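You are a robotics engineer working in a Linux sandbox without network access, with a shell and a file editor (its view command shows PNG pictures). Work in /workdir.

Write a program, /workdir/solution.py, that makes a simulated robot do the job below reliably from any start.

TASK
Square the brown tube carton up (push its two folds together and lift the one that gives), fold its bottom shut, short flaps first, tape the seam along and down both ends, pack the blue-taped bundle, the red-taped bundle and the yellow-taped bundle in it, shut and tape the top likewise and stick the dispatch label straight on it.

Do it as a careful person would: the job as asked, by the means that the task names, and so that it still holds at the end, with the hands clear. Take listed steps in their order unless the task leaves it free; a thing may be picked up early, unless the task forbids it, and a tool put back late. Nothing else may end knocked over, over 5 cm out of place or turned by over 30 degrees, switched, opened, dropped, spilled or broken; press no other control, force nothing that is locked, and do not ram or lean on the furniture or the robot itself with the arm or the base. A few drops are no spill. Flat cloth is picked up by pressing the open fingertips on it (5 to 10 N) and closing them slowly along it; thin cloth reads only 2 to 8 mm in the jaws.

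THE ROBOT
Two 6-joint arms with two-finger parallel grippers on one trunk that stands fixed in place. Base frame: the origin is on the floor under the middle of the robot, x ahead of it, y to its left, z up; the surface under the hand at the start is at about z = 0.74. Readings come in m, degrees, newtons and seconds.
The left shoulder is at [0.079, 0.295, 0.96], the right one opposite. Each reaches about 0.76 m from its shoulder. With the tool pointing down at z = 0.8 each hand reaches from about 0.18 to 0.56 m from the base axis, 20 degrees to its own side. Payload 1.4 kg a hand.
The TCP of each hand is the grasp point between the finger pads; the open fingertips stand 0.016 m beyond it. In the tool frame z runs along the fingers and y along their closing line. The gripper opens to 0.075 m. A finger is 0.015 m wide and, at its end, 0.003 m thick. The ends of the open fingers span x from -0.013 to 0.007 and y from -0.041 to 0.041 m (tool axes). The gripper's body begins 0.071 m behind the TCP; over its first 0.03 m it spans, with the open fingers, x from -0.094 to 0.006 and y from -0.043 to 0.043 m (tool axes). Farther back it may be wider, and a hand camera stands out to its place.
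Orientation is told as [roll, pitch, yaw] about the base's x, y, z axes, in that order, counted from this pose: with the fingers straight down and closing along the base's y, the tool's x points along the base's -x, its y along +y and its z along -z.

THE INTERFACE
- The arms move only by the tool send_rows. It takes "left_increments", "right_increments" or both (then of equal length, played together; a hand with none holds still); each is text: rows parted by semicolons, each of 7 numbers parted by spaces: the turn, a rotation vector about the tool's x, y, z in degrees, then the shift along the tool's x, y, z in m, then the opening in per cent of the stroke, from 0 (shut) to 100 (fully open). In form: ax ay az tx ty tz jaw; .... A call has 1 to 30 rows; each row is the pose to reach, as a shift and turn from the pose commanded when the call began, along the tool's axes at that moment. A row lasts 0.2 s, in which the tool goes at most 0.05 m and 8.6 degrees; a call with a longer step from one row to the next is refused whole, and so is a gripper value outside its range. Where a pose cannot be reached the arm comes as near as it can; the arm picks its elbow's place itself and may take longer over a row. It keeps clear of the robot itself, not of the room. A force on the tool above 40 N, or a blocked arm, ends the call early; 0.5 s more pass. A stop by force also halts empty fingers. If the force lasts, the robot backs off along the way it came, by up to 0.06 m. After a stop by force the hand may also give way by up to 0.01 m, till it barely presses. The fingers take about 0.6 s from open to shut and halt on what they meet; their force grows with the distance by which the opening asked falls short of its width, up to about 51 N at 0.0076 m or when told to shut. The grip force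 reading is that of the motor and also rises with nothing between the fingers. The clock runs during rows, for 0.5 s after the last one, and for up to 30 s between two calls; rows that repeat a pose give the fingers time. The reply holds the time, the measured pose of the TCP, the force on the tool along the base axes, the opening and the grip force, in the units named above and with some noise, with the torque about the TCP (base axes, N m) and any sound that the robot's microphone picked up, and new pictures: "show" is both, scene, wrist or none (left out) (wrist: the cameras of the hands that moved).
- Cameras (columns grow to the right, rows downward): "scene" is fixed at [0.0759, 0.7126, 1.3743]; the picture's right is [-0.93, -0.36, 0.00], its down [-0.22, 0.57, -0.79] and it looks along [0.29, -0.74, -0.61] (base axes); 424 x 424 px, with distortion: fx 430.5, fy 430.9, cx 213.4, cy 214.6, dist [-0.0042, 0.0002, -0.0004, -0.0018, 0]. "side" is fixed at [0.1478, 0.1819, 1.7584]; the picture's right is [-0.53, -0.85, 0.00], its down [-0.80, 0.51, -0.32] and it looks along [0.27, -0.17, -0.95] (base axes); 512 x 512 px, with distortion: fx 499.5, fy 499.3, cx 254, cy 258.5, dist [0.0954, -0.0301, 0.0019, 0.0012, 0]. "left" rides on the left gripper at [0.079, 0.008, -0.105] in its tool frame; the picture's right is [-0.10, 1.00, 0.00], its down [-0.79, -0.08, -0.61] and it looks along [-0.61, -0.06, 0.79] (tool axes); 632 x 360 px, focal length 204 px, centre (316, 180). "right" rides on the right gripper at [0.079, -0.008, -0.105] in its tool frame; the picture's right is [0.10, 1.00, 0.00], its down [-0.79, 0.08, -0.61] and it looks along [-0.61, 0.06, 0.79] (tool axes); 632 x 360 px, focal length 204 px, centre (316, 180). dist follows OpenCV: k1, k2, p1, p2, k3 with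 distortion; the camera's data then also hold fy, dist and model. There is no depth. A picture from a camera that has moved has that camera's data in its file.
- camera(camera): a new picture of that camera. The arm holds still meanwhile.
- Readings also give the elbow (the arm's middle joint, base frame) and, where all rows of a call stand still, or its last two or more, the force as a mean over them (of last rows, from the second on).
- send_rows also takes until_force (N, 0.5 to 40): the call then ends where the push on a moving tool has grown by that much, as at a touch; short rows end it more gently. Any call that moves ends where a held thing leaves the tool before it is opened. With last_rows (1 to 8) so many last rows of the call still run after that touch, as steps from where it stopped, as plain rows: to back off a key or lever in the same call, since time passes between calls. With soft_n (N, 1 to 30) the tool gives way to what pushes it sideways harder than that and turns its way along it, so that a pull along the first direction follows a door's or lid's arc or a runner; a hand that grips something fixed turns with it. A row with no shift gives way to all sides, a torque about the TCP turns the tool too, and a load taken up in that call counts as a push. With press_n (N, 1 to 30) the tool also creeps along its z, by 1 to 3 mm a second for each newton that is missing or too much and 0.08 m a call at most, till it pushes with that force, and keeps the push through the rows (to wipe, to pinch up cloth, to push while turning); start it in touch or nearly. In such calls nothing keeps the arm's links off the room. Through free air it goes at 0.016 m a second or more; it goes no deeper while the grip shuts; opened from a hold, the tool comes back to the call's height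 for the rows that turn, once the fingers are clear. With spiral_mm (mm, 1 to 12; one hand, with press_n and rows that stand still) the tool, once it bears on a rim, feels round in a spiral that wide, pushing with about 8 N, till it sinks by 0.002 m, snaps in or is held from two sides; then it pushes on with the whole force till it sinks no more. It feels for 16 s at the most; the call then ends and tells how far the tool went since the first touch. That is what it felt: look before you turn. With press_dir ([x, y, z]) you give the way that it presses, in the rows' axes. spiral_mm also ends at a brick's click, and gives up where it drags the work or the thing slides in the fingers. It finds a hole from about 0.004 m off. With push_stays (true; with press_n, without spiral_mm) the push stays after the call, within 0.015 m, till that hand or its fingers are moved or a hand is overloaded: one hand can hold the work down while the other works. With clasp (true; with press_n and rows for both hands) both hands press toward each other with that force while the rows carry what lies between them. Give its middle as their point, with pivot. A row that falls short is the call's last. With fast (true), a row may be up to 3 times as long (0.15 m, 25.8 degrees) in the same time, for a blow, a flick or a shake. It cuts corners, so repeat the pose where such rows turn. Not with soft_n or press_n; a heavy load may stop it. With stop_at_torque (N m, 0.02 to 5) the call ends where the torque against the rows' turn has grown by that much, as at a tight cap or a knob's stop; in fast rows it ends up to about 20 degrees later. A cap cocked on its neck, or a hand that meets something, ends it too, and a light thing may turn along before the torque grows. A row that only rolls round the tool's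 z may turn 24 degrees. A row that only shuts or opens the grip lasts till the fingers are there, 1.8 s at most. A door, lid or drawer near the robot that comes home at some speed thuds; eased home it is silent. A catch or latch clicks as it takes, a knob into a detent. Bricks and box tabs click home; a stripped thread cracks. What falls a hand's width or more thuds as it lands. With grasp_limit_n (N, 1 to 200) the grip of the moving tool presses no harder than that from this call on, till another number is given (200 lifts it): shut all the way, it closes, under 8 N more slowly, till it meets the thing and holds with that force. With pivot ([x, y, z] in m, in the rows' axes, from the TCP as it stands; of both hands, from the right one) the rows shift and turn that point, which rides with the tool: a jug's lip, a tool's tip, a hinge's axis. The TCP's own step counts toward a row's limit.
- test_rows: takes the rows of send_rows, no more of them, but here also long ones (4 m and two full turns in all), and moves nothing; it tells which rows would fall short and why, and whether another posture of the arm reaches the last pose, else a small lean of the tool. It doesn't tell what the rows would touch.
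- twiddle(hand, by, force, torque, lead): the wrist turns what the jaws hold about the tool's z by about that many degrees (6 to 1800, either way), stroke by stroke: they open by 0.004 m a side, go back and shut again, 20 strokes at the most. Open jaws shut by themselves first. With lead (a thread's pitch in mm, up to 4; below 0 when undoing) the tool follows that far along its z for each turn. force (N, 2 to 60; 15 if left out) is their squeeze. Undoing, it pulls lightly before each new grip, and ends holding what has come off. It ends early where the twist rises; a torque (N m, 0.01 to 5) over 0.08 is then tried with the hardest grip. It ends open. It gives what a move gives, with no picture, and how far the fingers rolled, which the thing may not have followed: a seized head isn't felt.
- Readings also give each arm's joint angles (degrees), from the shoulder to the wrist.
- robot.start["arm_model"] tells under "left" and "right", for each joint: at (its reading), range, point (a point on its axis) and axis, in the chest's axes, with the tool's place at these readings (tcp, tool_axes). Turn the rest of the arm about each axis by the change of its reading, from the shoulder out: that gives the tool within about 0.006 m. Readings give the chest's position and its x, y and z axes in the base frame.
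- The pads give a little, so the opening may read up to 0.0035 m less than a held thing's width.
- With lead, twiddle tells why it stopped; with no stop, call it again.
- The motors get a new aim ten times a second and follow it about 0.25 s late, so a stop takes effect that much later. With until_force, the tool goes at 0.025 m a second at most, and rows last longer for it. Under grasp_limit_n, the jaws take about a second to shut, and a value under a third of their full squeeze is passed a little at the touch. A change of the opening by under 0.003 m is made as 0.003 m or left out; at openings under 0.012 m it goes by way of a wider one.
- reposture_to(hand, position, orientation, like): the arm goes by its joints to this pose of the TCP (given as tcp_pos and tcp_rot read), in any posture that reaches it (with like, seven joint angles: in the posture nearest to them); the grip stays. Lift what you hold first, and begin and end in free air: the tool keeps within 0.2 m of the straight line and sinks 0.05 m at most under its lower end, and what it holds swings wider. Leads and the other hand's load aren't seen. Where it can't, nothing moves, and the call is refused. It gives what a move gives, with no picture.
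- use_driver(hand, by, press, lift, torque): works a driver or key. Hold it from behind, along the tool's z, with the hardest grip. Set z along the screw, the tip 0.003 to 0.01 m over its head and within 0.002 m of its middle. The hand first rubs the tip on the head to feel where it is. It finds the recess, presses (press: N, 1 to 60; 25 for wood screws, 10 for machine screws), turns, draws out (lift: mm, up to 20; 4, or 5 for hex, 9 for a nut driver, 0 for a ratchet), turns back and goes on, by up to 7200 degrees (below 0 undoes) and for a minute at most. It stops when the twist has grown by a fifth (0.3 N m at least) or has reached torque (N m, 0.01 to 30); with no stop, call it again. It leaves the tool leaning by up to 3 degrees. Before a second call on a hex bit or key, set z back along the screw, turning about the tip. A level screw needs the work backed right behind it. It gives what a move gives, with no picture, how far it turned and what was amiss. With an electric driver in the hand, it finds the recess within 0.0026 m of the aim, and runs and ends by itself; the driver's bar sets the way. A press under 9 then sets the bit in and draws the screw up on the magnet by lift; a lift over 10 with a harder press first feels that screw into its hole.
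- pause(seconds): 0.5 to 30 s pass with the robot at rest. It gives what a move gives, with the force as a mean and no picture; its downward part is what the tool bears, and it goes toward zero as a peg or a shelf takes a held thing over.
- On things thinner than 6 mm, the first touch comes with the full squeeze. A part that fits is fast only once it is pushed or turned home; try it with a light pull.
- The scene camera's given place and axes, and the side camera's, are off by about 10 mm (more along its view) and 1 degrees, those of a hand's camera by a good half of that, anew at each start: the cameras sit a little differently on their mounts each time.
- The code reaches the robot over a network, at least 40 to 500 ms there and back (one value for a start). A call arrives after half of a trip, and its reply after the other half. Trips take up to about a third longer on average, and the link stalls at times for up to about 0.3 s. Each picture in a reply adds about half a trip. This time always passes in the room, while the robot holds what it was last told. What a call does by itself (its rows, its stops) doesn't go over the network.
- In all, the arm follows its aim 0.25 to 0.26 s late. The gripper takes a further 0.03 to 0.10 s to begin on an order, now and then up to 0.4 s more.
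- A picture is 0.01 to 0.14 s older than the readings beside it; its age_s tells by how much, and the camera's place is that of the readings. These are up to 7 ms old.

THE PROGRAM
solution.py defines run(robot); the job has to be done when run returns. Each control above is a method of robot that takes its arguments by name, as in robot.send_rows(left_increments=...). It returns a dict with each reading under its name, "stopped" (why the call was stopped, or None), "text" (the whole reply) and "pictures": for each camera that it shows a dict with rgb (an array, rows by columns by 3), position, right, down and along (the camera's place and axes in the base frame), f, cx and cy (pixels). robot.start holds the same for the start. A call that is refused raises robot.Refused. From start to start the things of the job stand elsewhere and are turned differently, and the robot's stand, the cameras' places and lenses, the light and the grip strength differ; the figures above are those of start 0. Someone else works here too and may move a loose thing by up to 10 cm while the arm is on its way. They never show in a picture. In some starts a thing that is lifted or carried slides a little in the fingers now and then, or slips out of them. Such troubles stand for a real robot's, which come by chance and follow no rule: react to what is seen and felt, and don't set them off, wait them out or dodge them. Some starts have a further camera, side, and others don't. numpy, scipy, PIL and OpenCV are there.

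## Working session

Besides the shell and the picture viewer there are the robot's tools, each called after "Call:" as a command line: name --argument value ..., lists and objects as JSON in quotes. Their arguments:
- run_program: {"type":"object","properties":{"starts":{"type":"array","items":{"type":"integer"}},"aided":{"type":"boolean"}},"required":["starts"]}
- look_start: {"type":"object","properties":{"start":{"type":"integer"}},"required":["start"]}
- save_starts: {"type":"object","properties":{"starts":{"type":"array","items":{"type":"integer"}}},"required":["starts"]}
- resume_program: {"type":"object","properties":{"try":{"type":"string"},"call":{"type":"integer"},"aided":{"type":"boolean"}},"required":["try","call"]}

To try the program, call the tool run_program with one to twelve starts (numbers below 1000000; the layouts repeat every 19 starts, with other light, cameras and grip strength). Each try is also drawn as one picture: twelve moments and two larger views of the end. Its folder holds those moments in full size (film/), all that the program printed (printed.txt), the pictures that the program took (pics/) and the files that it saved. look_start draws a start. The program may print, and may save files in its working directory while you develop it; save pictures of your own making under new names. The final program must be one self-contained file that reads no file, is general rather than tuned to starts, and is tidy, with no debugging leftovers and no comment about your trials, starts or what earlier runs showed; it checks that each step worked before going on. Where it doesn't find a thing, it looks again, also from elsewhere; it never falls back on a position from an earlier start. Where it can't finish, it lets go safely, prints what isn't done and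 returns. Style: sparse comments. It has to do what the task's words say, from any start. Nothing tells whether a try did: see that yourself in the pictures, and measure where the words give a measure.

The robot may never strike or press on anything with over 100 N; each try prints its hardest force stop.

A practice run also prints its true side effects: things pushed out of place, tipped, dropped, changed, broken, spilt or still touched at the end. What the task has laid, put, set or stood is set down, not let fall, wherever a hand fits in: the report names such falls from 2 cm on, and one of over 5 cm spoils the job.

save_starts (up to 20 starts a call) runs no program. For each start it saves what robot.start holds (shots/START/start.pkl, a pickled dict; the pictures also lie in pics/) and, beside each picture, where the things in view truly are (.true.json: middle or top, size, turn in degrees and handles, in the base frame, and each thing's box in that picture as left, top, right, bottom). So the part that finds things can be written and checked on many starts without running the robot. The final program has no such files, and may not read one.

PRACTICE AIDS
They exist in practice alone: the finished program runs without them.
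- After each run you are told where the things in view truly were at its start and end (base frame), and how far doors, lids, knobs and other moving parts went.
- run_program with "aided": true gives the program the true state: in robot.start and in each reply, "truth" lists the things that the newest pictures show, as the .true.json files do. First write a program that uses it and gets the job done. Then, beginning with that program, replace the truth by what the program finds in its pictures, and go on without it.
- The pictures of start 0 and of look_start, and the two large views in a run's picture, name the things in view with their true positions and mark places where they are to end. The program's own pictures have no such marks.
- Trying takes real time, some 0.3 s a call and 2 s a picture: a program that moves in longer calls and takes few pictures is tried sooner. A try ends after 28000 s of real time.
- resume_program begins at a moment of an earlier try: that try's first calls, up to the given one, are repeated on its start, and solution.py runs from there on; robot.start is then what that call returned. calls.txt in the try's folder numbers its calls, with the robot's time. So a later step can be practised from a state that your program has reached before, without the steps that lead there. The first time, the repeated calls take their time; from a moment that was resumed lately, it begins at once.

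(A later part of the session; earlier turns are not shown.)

View /workdir/v/a.png

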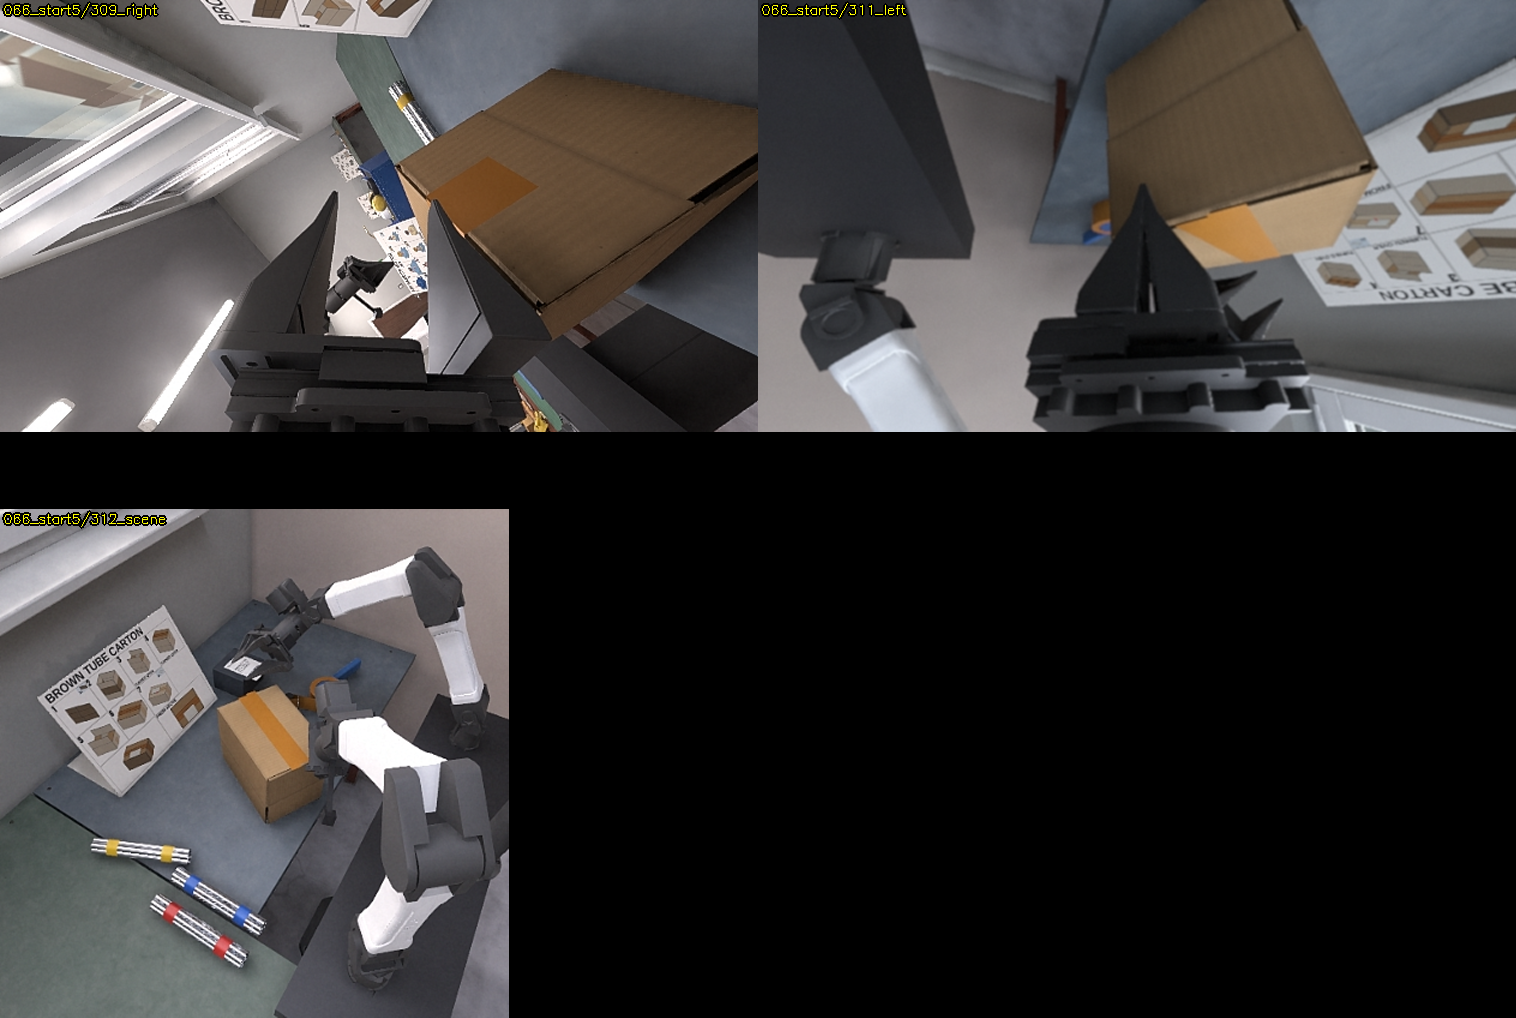

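```bash
cd /workdir; ls; ls exp src runs | head -120
```

```text
__pycache__
crop.py
exp
fitk.py
lib.py
mk.sh
mont.py
pics
plan.py
rs.py
runs
shots
solution.py
src
start0
t.py
tl.py
v
exp:
e1.py
e2.py
e3.py
e4.py
e5.py
e6.py
e7.py
e8.py
e9.py
f1.py
f2.py
f3.py
f4.py
flaps.py
g1.py
g2.py
g3.py
r.py
sq.py
stand.py
t1.py
t2.py
up.py
up2.py
up3.py
up4.py
up5.py
x.py

runs:
002_start11
003_start8
004_start17
005_start17
006_start17
007_start17
008_start17
009_start17
010_start17
011_start17
012_start17
013_start17
014_start9
015_start9
016_start9
017_start5
018_start5
019_start5
020_start5
021_start5
022_start5
023_start5
024_start5
025_start5
026_start5
027_start5
028_start5
029_start5
030_start1
031_start4
032_start4
033_start4
034_start4
035_start4
036_start5
037_start5
038_start5
039_start5
040_start5
041_start5
042_start5
043_start5
044_start5
045_start5
046_start5
047_start5
048_start5
049_start5
050_start5
051_start5
052_start5
053_start5
054_start5
055_start5
056_start5
057_start5
058_start5
059_start5
060_start5
061_start5
062_start5
063_start5
064_start5
065_start5
066_start5

src:
base.py
dev.py
motion.py
space.py
```

```bash
cd /workdir; cat src/base.py src/space.py
```

```text
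import math

import cv2
import numpy as np
from scipy.optimize import least_squares
from scipy.sparse.csgraph import shortest_path
from scipy.spatial.transform import Rotation

UP = np.array([0.0, 0.0, 1.0])
DOWN_POSE = np.diag([-1.0, 1.0, -1.0])
HANDS = ("left", "right")


def vec(*a):
    return np.array(a, float)


def unit(v):
    v = np.asarray(v, float)
    return v / (np.linalg.norm(v) + 1e-12)


def turn(axis, deg):
    return Rotation.from_rotvec(unit(axis) * math.radians(deg)).as_matrix()


def rx(deg):
    return turn((1, 0, 0), deg)


def ry(deg):
    return turn((0, 1, 0), deg)


def rz(deg):
    return turn((0, 0, 1), deg)


def rotvec(R):
    return np.degrees(Rotation.from_matrix(R).as_rotvec())


def from_rotvec(v):
    return Rotation.from_rotvec(np.radians(v)).as_matrix()


def wrap(deg, period=360.0):
    return (deg + period / 2) % period - period / 2


def heading(v):
    return math.degrees(math.atan2(v[1], v[0]))


class Pose:
    def __init__(self, p=(0, 0, 0), R=None):
        self.p = np.array(p, float)
        self.R = np.eye(3) if R is None else np.array(R, float)

    def __matmul__(self, o):
        if isinstance(o, Pose):
            return Pose(self.p + (self.R @ o.p[..., None])[..., 0], self.R @ o.R)
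        return np.asarray(o, float) @ self.R.T + self.p

    def __getitem__(self, i):
        return Pose(self.p[i], self.R[i])

    def inv(self):
        return Pose(-self.R.T @ self.p, self.R.T)

    def moved(self, *d):
        return Pose(self.p + np.ravel(d), self.R)

    def turned(self, R, about):
        return Pose(about + R @ (self.p - about), R @ self.R)

    def blend(self, o, t):
        return Pose(self.p + t * (o.p - self.p), self.R @ from_rotvec(t * rotvec(self.R.T @ o.R)))

    def gap(self, o):
        return np.linalg.norm(o.p - self.p), np.linalg.norm(rotvec(self.R.T @ o.R))

    def __repr__(self):
        return "(%.4f %.4f %.4f | %.1f %.1f %.1f)" % (*self.p, *to_rpy(self.R))


def from_rpy(rpy):
    return Rotation.from_euler("xyz", rpy, degrees=True).as_matrix() @ DOWN_POSE


def to_rpy(R):
    M = R @ DOWN_POSE
    return [math.degrees(math.atan2(M[2, 1], M[2, 2])), math.degrees(-math.asin(np.clip(M[2, 0], -1, 1))),
            math.degrees(math.atan2(M[1, 0], M[0, 0]))]


def tool_axes(fingers, camera_side):
    """Orientation with the fingers along one direction and the hand camera toward another."""
    z = unit(fingers)
    x = unit(camera_side - z * np.dot(camera_side, z))
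    return np.column_stack([x, np.cross(z, x), z])


def aim(yaw, lean=0.0, roll=0.0):
    """Fingers down, leaning outward along the heading yaw, then rolled about themselves."""
    return rz(yaw) @ ry(-lean) @ DOWN_POSE @ rz(roll)


# ---------------------------------------------------------------- kinematics

ROOT = {"left": vec(0.06, 0.3, 0.96), "right": vec(0.06, -0.3, 0.96)}
UPPER, FORE, FORE_BEND = 0.264, math.hypot(0.245, 0.06), math.degrees(math.atan2(0.06, 0.245))
WRIST_LINK, WRIST_TO_TCP = 0.074, vec(0.044, 0.0, 0.1663)
LEVEL_POSE = np.array([[0, 0, 1.0], [0, 1, 0], [-1, 0, 0]])
LOW, HIGH = vec(-148, -88, 2, -88, -88, -118), vec(148, 118, 175, 88, 88, 118)


def joints_of(hand, reading):
    q = reading[hand + "_joint angles"]
    s = -1 if hand == "left" else 1
    return vec(s * q[0], q[1], q[3], q[4], -s * (q[5] - 90), s * q[6])


def joint_readings(hand, q):
    s = -1 if hand == "left" else 1
    return [s * q[0], q[1], 0.0, q[2], q[3], 90 - s * q[4], s * q[5]]


def chain(hand, q):
    """Points and axes of the six joints, and the tool's pose."""
    R1 = rz(q[0])
    shoulder = ROOT[hand] + R1 @ vec(0.02, 0, 0)
    elbow = shoulder + R1 @ ry(q[1]) @ vec(0, 0, UPPER)
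    R3 = R1 @ ry(q[1] + q[2] - 90)
    knuckle = elbow + R3 @ vec(0.245, 0, 0.06)
    R4 = R3 @ ry(q[3])
    wrist = knuckle + R4 @ vec(WRIST_LINK, 0, 0)
    R6 = R4 @ rz(q[4]) @ rx(q[5]) @ LEVEL_POSE
    points = np.array([ROOT[hand], shoulder, elbow, knuckle, wrist, wrist])
    axes = np.array([UP, R1[:, 1], R1[:, 1], R1[:, 1], R4[:, 2], R6[:, 2]])
    return points, axes, Pose(wrist + R6 @ WRIST_TO_TCP, R6)


def solve(hand, pose):
    """Joint angles for one or many poses, and their least distance from a limit in degrees (below 0: out of reach)."""
    wx, wy, wz = np.moveaxis(pose.p - pose.R @ WRIST_TO_TCP - ROOT[hand], -1, 0)
    q1 = np.arctan2(wy, wx)
    c, s = np.cos(q1), np.sin(q1)
    across = [c * pose.R[..., 1, k] - s * pose.R[..., 0, k] for k in range(3)]
    pitch = np.arctan2(-pose.R[..., 2, 2], c * pose.R[..., 0, 2] + s * pose.R[..., 1, 2])
    r = np.hypot(wx, wy) - 0.02 - WRIST_LINK * np.cos(pitch)
    z = wz + WRIST_LINK * np.sin(pitch)
    d = np.hypot(r, z)
    bend = np.arccos(np.clip((d * d - UPPER ** 2 - FORE ** 2) / (2 * UPPER * FORE), -1, 1))
    q2 = np.arctan2(r, z) - np.arctan2(FORE * np.sin(bend), UPPER + FORE * np.cos(bend))
    q3 = bend + math.radians(FORE_BEND)
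    q = wrap(np.degrees(np.stack([q1, q2, q3, pitch - q2 - q3 + math.pi / 2, np.arcsin(np.clip(across[2], -1, 1)),
                                  np.arctan2(across[0], across[1])], -1)))
    return q, np.minimum(np.minimum(q - LOW, HIGH - q).min(-1), (UPPER + FORE - 0.004 - d) * 500)


TIP = vec(-0.002, 0.0, 0.016)


def at_tip(point, R):
    return Pose(np.asarray(point, float) - R @ TIP, R)


STIFFNESS = np.radians([80, 80, 80, 11, 10, 10])
LAG = vec(0.2, 0.42, 0.1, 0.15, 0.17, 0.18)
JITTER = vec(0.25, 0.45, 0.3, 0.3, 0.3, 0.3)


def levers(hand, q, point):
    """Joint torques for a unit force along each base axis at a point of the tool."""
    points, axes, pose = chain(hand, q)
    return np.cross(axes, pose @ point - points)


def pushing(hand, pose, force, point=TIP):
    """The command under which the soft arm stands at this pose while it pushes with this force."""
    q = solve(hand, pose)[0]
    return chain(hand, q + levers(hand, q, point) @ np.asarray(force, float) / STIFFNESS)[2]


# ---------------------------------------------------------------- room to move

TABLE = 0.74
FINGER = np.array([(-0.003, 0, 0.009, 0.007), (-0.010, 0, -0.008, 0.012), (-0.022, 0, -0.026, 0.015),
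                   (-0.045, 0, -0.046, 0.017), (-0.010, 0, -0.050, 0.017)])
HAND = np.array([(x, y, -0.088, 0.022) for x in (-0.075, -0.012) for y in (-0.024, 0.024)]
                + [(x, y, -0.105, 0.012) for x in (-0.07, -0.02) for y in (-0.053, 0.053)]
                + [(-0.044, 0, -0.125, 0.038), (0.04, 0, -0.125, 0.012), (0.086, 0, -0.113, 0.022)])
ARM_GAP = 0.035
SWEEP = vec(7, 7, 6, 4.5, 3.5, 2)


class Box:
    def __init__(self, pose, half):
        self.pose, self.half = pose, np.array(half, float)

    def distance(self, points):
        d = np.abs((points - self.pose.p) @ self.pose.R) - self.half
        return np.linalg.norm(np.maximum(d, 0), axis=-1) + np.minimum(d.max(-1), 0)


BEAM = Box(Pose((0.06, 0, 0.805)), (0.12, 0.41, 0.03))
MAST = Box(Pose((-0.047, 0, 1.3)), (0.035, 0.035, 0.5))
FLOOR = Box(Pose((0.5, 0, TABLE - 0.5)), (1, 1, 0.5))


def spins(axis, deg):
    deg = np.asarray(deg, float)
    return Rotation.from_euler(axis, deg.reshape(-1, 1), degrees=True).as_matrix().reshape(deg.shape + (3, 3))


def forward(hand, q):
    """The tool's poses and the elbow, knuckle and wrist for many sets of joint angles."""
    R1 = spins("z", q[..., 0])
    R3 = R1 @ spins("y", q[..., 1] + q[..., 2] - 90)
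    R4 = R3 @ spins("y", q[..., 3])
    elbow = ROOT[hand] + 0.02 * R1[..., 0] + UPPER * (R1 @ spins("y", q[..., 1]))[..., 2]
    knuckle = elbow + R3 @ vec(0.245, 0, 0.06)
    wrist = knuckle + WRIST_LINK * R4[..., 0]
    R = R4 @ spins("z", q[..., 4]) @ spins("x", q[..., 5]) @ LEVEL_POSE
    return Pose(wrist + R @ WRIST_TO_TCP, R), elbow, knuckle, wrist


def balls(hand, q, jaw=0.0, held=None):
    """Centres and radii of balls that fill the fingers, the hand, the arm from the elbow on and what it holds."""
    pose, elbow, knuckle, wrist = forward(hand, q)
    spread = vec(0, jaw * 0.000375, 0, 0)
    tool = np.vstack([FINGER + spread, FINGER - spread, HAND] + ([] if held is None else [held]))
    arm = np.stack([wrist, knuckle] + [elbow + t * (knuckle - elbow) for t in (0, 0.25, 0.5, 0.75)], -2)
    centres = pose.p[..., None, :] + tool[:, :3] @ np.swapaxes(pose.R, -1, -2)
    return np.concatenate([centres, arm], -2), np.append(tool[:, 3], [0.042] + [0.045] * 5)


class Room:
    """What one arm has to keep clear of; its fingers may touch some of the boxes."""

    def __init__(self, hand, boxes=(), touching=(), other=None, jaw=0.0, held=None):
        self.hand, self.boxes, self.touching, self.other, self.jaw, self.held = hand, boxes, touching, other, jaw, held

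    def clearance(self, q):
        """The lesser of the joints' margin in degrees and the gap in mm."""
        centres, radii = balls(self.hand, q, self.jaw, self.held)
        score = 3 * np.minimum(q - LOW, HIGH - q).min(-1)
        for first, group in ((0, (BEAM, MAST, *self.boxes)), (2 * len(FINGER), self.touching)):
            for box in group:
                score = np.minimum(score, 1000 * (box.distance(centres[..., first:, :]) - radii[first:]).min(-1))
        if self.other is not None:
            gaps = np.linalg.norm(centres[..., None, :] - self.other[0], axis=-1) - radii[:, None] - self.other[1]
            score = np.minimum(score, 1000 * (gaps.min((-1, -2)) - ARM_GAP))
        return score

    def ease(self, pose):
        q, margin = solve(self.hand, pose)
        return np.minimum(3 * margin, self.clearance(q))

    def route(self, a, b, gap=25.0):
        """Joint angles that lead from a to b clear of everything, or None."""
        rng = np.random.default_rng(0)
        first, last = self.clearance(a) - 2, self.clearance(b) - 2
        far = lambda u, v: np.linalg.norm((u - v) * SWEEP, axis=-1)
        free = lambda q: self.clearance(q) > np.minimum(gap, np.minimum(first + 0.1 * far(q, a), last + 0.1 * far(q, b)))
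        line = lambda u, v: np.linspace(u, v, 2 + int(far(u, v) / 6))
        if free(line(a, b)).all():
            return [a, b]
        for count in (120, 500):
            around = [c + rng.normal(size=(count, 6)) * s / SWEEP for c, s in ((a, 25), (b, 25), (a, 70), (b, 70), ((a + b) / 2, 110))]
            nodes = np.vstack(around)
            nodes = np.vstack([a, b, nodes[free(nodes)]])
            cost = far(nodes[:, None], nodes) ** 1.3 + 60
            checked = set()
            for _ in range(4 * count):
                before = shortest_path(cost, indices=0, return_predecessors=True)[1]
                way = [1]
                while way[0] > 0:
                    way.insert(0, before[way[0]])
                if way[0] < 0:
                    break
                blocked = [e for e in zip(way, way[1:]) if e not in checked and not free(line(*nodes[list(e)])).all()]
                if not blocked:
                    return list(nodes[way])
                checked.update(set(zip(way, way[1:])) - set(blocked))
                for i, j in blocked:
                    cost[i, j] = cost[j, i] = 0
        return None


def aims(yaws, leans, rolls):
    """Many orientations at once, and their yaw, lean and roll."""
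    grid = np.array(np.meshgrid(yaws, leans, rolls, indexing="ij"), float).reshape(3, -1).T
    return spins("z", grid[:, 0]) @ spins("y", -grid[:, 1]) @ DOWN_POSE @ spins("z", grid[:, 2]), grid
```

```bash
cd /workdir; cat src/motion.py src/dev.py exp/flaps.py
```

```text
# ---------------------------------------------------------------- motion

OTHER = {"left": "right", "right": "left"}


class Trouble(Exception):
    pass


class Arms:
    def __init__(self, robot):
        self.robot = robot
        self.last = robot.start
        self.cmd = {h: self.read(h) for h in HANDS}
        self.jaw = {h: min(100.0, robot.start[h + "_width"] / 0.00075) for h in HANDS}

    def read(self, hand, reply=None):
        reply = reply or self.last
        return Pose(reply[hand + "_tcp_pos"], from_rpy(reply[hand + "_tcp_rot"]))

    def force(self, hand):
        return np.array(self.last[hand + "_force"])

    def width(self, hand):
        return self.last[hand + "_width"]

    def send(self, rows, **options):
        """rows: for each hand a list of (pose, jaw)."""
        count = max(len(r) for r in rows.values())
        for first in range(0, count, 30):
            text, ends = {}, {}
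            for hand, todo in rows.items():
                part = [todo[min(i, len(todo) - 1)] for i in range(first, min(first + 30, count))]
                back = self.cmd[hand].inv()
                steps = [(back @ pose, jaw) for pose, jaw in part]
                text[hand + "_increments"] = ";".join(
                    "%.3f %.3f %.3f %.5f %.5f %.5f %.1f" % (*rotvec(s.R), *s.p, jaw) for s, jaw in steps)
                ends[hand] = part[-1]
            self.last = self.robot.send_rows(**text, **options)
            for hand, (pose, jaw) in ends.items():
                self.cmd[hand], self.jaw[hand] = pose, jaw
            if self.last["stopped"] or "out of reach" in self.last["text"]:
                for hand in rows:
                    self.cmd[hand] = self.read(hand)
                return False
        return True

    def move(self, speed=0.2, spin=35.0, jaw=None, hold=0, options=None, **paths):
        """Both hands pass their poses in step."""
        paths = {h: p if isinstance(p, list) else [p] for h, p in paths.items()}
        rows = {h: [] for h in paths}
        here = {h: self.cmd[h] for h in paths}
        jaws = {h: (jaw or {}).get(h, self.jaw[h]) for h in paths}
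        for k in range(max(len(p) for p in paths.values())):
            goal = {h: p[min(k, len(p) - 1)] for h, p in paths.items()}
            gaps = np.array([here[h].gap(goal[h]) for h in paths]).max(0)
            n = max(1, math.ceil(max(gaps[0] / (0.2 * speed), gaps[1] / (0.2 * spin)) - 1e-6))
            for h in paths:
                rows[h] += [(here[h].blend(goal[h], (i + 1) / n), jaws[h]) for i in range(n)]
            here = goal
        for h in paths:
            rows[h] += rows[h][-1:] * hold
        return self.send(rows, **(options or {}))

    def grip(self, options=None, **jaws):
        return self.send({h: [(self.cmd[h], j)] for h, j in jaws.items()}, **(options or {}))

    def swing(self, **goals):
        """Moves by the joints, so that every pose on the way is within reach."""
        ends = {h: (solve(h, self.cmd[h])[0], solve(h, g)[0]) for h, g in goals.items()}
        n = 1
        for h, (a, b) in ends.items():
            way = [chain(h, a + (b - a) * t)[2] for t in np.linspace(0, 1, 21)]
            gaps = np.array([u.gap(v) for u, v in zip(way, way[1:])]).max(0) * 20
            n = max(n, math.ceil(max(gaps[0] / 0.045, gaps[1] / 7.8)))
        return self.move(speed=0.245, spin=42, **{
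            h: [chain(h, a + (b - a) * (i + 1) / n)[2] for i in range(n)] for h, (a, b) in ends.items()})

    def joints(self, hand):
        return solve(hand, self.cmd[hand])[0]

    def room(self, hand, boxes=(), touching=(), jaw=None, held=None, other=None):
        mate = OTHER[hand]
        q = self.joints(mate) if other is None else solve(mate, other)[0]
        return Room(hand, boxes, touching, balls(mate, q, self.jaw[mate]), self.jaw[hand] if jaw is None else jaw, held)

    def go(self, hand, goal, boxes, held=None, speed=0.245):
        """Travels to a pose round whatever is in the way."""
        end, margin = solve(hand, goal)
        way = self.room(hand, [FLOOR, *boxes], held=held).route(self.joints(hand), end) if margin > 0 else None
        if way is None:
            raise Trouble("no way for the %s hand" % hand)
        poses = []
        for a, b in zip(way, way[1:]):
            fine = forward(hand, np.linspace(a, b, 21))[0]
            gaps = np.array([fine[i].gap(fine[i + 1]) for i in range(20)]).max(0) * 20
            n = max(1, math.ceil(max(gaps[0] / (0.185 * speed), gaps[1] / (32 * speed))))
            poses += [chain(hand, q)[2] for q in np.linspace(a, b, n + 1)[1:]] + [chain(hand, b)[2]]
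        return self.move(speed=0.245, spin=42, **{hand: poses[:-1]})

    def look(self, camera):
        reply = self.robot.camera(camera=camera)
        return reply["pictures"][camera]

    def felt(self, hand, point=TIP):
        """The force with which that point of the tool pushes, from how far the joints give."""
        q = solve(hand, self.read(hand))[0]
        give = (solve(hand, self.cmd[hand])[0] - q) / JITTER
        return np.linalg.lstsq(levers(hand, q, point) / (STIFFNESS * JITTER)[:, None], give, rcond=None)[0]

    def exact(self, hand, pose, tolerance=0.001, tries=3, speed=0.05):
        """Brings the tool to a pose in free air, making up for the joints' friction."""
        goal = solve(hand, pose)[0]
        for _ in range(tries):
            todo = goal - solve(hand, self.read(hand))[0]
            self.move(speed=speed, **{hand: chain(hand, goal + LAG * np.tanh(todo / 0.15))[2]})
            if (np.abs(self.read(hand).p - pose.p) < tolerance).all():
                return True
        return False


import pickle
np.set_printoptions(precision=4, suppress=True, linewidth=200)
def truth(reply):
    t = reply.get("truth") or []
    if isinstance(t, dict): t = t.get("things", t)
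    return {x["name"]: x for x in t}
def st(A, tag=""):
    r = A.last
    print("[%s] t=%.1f stop=%s" % (tag, r["time_s"], r["stopped"]), {k: v for k, v in r.items() if "sound" in k or "heard" in k})
    for h in HANDS:
        m = A.read(h); d = (m.p - A.cmd[h].p) * 1000
        print("   ", h[0], m, "err", d.round(1), rotvec(m.R @ A.cmd[h].R.T).round(1), "F", r[h + "_force"], "w", r[h + "_width"], r[h + "_grasp_force"])
def tr(A, cams=("scene", "side"), tag=""):
    T = {}
    for c in cams:
        T.update(truth(A.robot.camera(camera=c)))
    c = T.get("brown tube carton")
    print("   TRUTH", tag, c and (c["centre"], c["yaw"], c["tilt"]), T.get("brown tube carton inside", {}).get("top"),
          {n[18:].replace(" flap", ""): t["now"] for n, t in T.items() if "now" in t})
    for n, t in T.items():
        if not any(k in n for k in ("carton", "leaflet", "bundle", "feeder", "label", "gun")): print("      ", t)
    return T
def chk(h, *poses):
    for g in poses:
        q, m = solve(h, g)
        if m < 1: print("UNREACHABLE", h, g, q.round(0), round(m, 1))
def tr(A, cams=("scene", "side"), tag=""):
    T = {}
    for c in cams:
        T.update(truth(A.robot.camera(camera=c)))
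    c = T.get("brown tube carton")
    ab = lambda n: "".join(w[0] for w in n[18:].replace(" flap", "").replace("back", "kack").split())
    print("   T", tag, c and (c["centre"], c["yaw"], c["tilt"]), T.get("brown tube carton inside", {}).get("top"),
          " ".join("%s=%.0f" % (ab(n), t["now"]) for n, t in sorted(T.items()) if "now" in t))
    for n, t in T.items():
        if not any(k in n for k in ("carton", "leaflet", "bundle", "feeder", "label", "gun")): print("      ", t)
    return T
def st(A, tag="", hands=HANDS):
    r = A.last
    print("[%s] t=%.0f %s" % (tag, r["time_s"], r["stopped"] or ""), [l for l in r["text"].split("\n") if "sound" in l or "hear" in l] or "")
    for h in hands:
        m = A.read(h); d = (m.p - A.cmd[h].p) * 1000
        print("   %s (%.3f %.3f %.3f|%.0f %.0f %.0f) e[%.0f %.0f %.0f] push[%.1f %.1f %.1f] w%.1f" % (h[0], *m.p, *to_rpy(m.R), *d, *A.felt(h), r[h + "_width"]*1000))
STD = ("time_s", "left_", "right_", "chest ", "left joints allow", "right joints allow")
class Spy:
    def __init__(self, robot):
        self.r = robot; self.start = robot.start; self.Refused = robot.Refused; self.n = 0
    def __getattr__(self, name):
        f = getattr(self.r, name)
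        def g(**kw):
            r = f(**kw); self.n += 1
            extra = [l for l in r["text"].split("\n") if l and not l.startswith(STD) and l != "taken"]
            if extra: print("   <%d %s> %s" % (self.n, name, " | ".join(extra)[:400]))
            return r
        return g
def fing(p, R, side, w):
    """pose that puts the tip of the finger on tool-y side 'side' (+1/-1) at p, with opening w"""
    return Pose(vec(*p) - R@(TIP+vec(0,side*w/2,0)), R)
def servo(A, h, goal, n=2, speed=0.05):
    for i in range(n):
        e = goal.p - A.read(h).p
        if np.abs(e).max() < 0.0008: break
        A.move(**{h: A.cmd[h].moved(e)}, speed=speed)
LOG = []
_send = Arms.send
def _logged(self, rows, **o):
    ok = _send(self, rows, **o)
    LOG.append(dict({k: v for k, v in self.last.items() if k not in ("pictures",)}, cmd={h: (self.cmd[h].p, self.cmd[h].R) for h in HANDS}, ok=ok, jaw=dict(self.jaw)))
    pickle.dump(LOG, open("log.pkl", "wb"))
    return ok
Arms.send = _logged
STD = STD + ("stops so far",)
def restore(A):
    r = RESTORE
    for h in HANDS: A.cmd[h] = Pose(*r["cmd"][h]); A.jaw[h] = r["jaw"][h]
def gun(A, cams=("right",)):
    for c in cams:
        for n,t in truth(A.robot.camera(camera=c)).items():
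            if 'gun' in n or 'tape ' in n or n.endswith('tape'): print('   G', {k:v for k,v in t.items() if k not in ('box',)})
def gunpose(p, head, h, nose=(0.145,-0.046,0)):
    z = -rz(head)[:,0]; s = rz(head+90)[:,0]
    x = -(s*math.cos(math.radians(h)) + UP*math.sin(math.radians(h)))
    R = np.column_stack([x, np.cross(z,x), z])
    return Pose(vec(*p) - R@vec(*nose), R)
def loaded(hand, pose, H, force=(0,0,0), mass=4.9, com=(0.0,0,0), nose=(0.145,-0.046,0)):
    q = solve(hand, pose)[0]
    t = levers(hand, q, H@vec(*com)) @ (UP*mass) + levers(hand, q, H@vec(*nose)) @ vec(*force)
    return chain(hand, q + t/STIFFNESS)[2]
_mv = Arms.move
def _strict(self, soft=False, **kw):
    ok = _mv(self, **kw)
    if not ok and not soft: st(self, "FAILED"); raise RuntimeError("move failed")
    return ok
Arms.move = _strict
HALF = {0: 0.1218, 1: 0.0818}; FLAP = {0: 0.074, 1: 0.08}
def frame(T):
    c = T['brown tube carton']; w = [t['now'] if 'back' not in n else 180-t['now'] for n,t in T.items() if n.endswith('wall') and 'now' in t]; th = math.radians(w[0])
    C = Pose(c['centre'], rz(c['yaw']))
    return Pose(C@vec(0.08*math.cos(th),0,0) + rz(c['yaw'])@vec(0,0.0018+0.08*math.sin(th),0.0505), rz(c['yaw']+180))
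def flap(S, k, a):
    """k quarter turns from S.x; axes: x = outer normal, y = along hinge, z = along flap"""
    return S @ Pose(R=rz(90*k)) @ Pose((HALF[k%2],0,0), ry(-a))
def boxes_of(S, angles):
    h = S.p[2]-TABLE
    body = [Box(flap(S,k,0)@Pose((0,0,-h/2)), (0.002,HALF[1-k%2],h/2)) for k in range(4)]
    return body, [Box(flap(S,k,a)@Pose((0,0,FLAP[k%2]/2)), (0.002,HALF[1-k%2]-0.004,FLAP[k%2]/2)) for k,a in enumerate(angles)]
def side(S, d):
    return int(round(wrap(heading(d)-heading(S.R[:,0]))/90))%4
HOME = {'left': Pose((0.30,0.33,1.0),aim(0,10)), 'right': Pose((0.30,-0.33,1.0),aim(0,10))}
def yaw_to(A, S, centre, turn_by, ang):
    kk = side(S, vec(1,0,0)); k = side(S, vec(0,-1,0)); n = flap(S,k,0).R[:,0]
    body, fl = boxes_of(S,ang)
    P = at_tip(flap(S,kk,0)@vec(0,0,0.055)+n*0.04, aim(heading(-n),30))
    E = Pose((*centre,S.p[2]), rz(turn_by)@S.R); G = S.inv()@P
    A.go('left',HOME['left'],body+fl); A.grip(right=50); A.go('right',P.moved(0,0,0.045),body+fl); A.move(right=P, speed=0.08); A.grip(right=0)
    A.move(right=[pushing('right',(S.blend(E,t)@G).moved(0,0,0.02),(0,0,1)) for t in np.linspace(0,1,7)]+[E@G], speed=0.08, spin=25)
    A.grip(right=50); A.move(right=(E@G).moved(0,0,0.05), speed=0.08)
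EDGE = vec(0.007,0,-0.012); LENS = vec(0.085,0,-0.103)
def toward(S, d): return S@Pose(R=rz(90*side(S,d)))
def ramp(A, w, S, ang):
    body, fl = boxes_of(S,ang); R = aim(heading(S.R[:,0])-3,72)
    def at(a, f=0, up=0):
        return pushing(w, Pose(flap(S,0,a)@vec(0,0,0.074)+UP*up-R@EDGE, R), f*R[:,0], EDGE)
    A.go(w, at(0,up=0.04), body+fl); A.move(**{w:at(0,up=0.01)}, speed=0.1)
    A.move(**{w:[at(a,f) for a,f in ((0,3),(10,5),(20,6),(35,7),(50,7),(65,7),(80,7))]}, speed=0.05)
    A.move(**{w:[at(a) for a in (65,45,25)]+[at(10,up=0.03)]}, speed=0.1)
ROLLER = vec(0.145,-0.046,0)
def gun_at(S, x, z, h):
    """S.x = travel direction; roller centre at (x,0,z) in S"""
    R = S.R @ ry(-h) @ np.array([[-1,0,0],[0,0,1.0],[0,1,0]])
    return Pose(S@vec(x,0,z) - R@ROLLER, R)
def rgrip(lean): return Pose((-0.060,-0.017,-0.006), aim(180,lean))
GUNB = np.array([(-0.14,-0.017,0,0.022),(-0.10,-0.017,0,0.022),(0.025,0.005,0,0.062),(0.10,-0.025,0,0.032),(0.14,-0.043,0,0.029)])
def heldballs(H, B): return np.c_[H@B[:,:3], B[:,3]]
def everything(A, cams):
    seen = {}
    for c in cams: seen.update(truth(A.robot.camera(camera=c)))
    for n,t in seen.items():
        if not any(k in n for k in ("flap","wall","leaflet","bundle","label","inside")): print('   E', {k:v for k,v in t.items() if k not in ('box','size','foot_top_z','handles')})
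    print('   ', ' '.join('%s=%.0f'%(n[18:],t['now']) for n,t in seen.items() if 'now' in t and 'bottom' in n))
EYE = {h: Pose((0.079,s*0.008,-0.105), np.column_stack([unit((-0.10*s,1,0)),unit((-0.79,-0.08*s,-0.61)),unit((-0.61,-0.06*s,0.79))])) for h,s in (('left',1),('right',-1))}
def view(A, hand, target, froms, obs):
    """best pose with the camera at one of froms looking at target"""
    R, grid = aims(range(-150,151,15), range(-40,91,10), range(-60,61,30)); best=(-99,None)
    for p in froms:
        d = unit(vec(*target)-p); dc = np.einsum('nij,i->nj', R@EYE[hand].R, d)
        ok = (dc[:,2]>0.75)&(dc[:,1]<0.0)&(dc[:,1]>-0.5)
        P = Pose(p-R[ok]@EYE[hand].p, R[ok]); e = A.room(hand,[FLOOR,*obs]).ease(P); e = np.minimum(e,30)+10*dc[ok,2]
        if len(e) and e.max()>best[0]: best=(e.max(),P[e.argmax()])
    return best[1]
```

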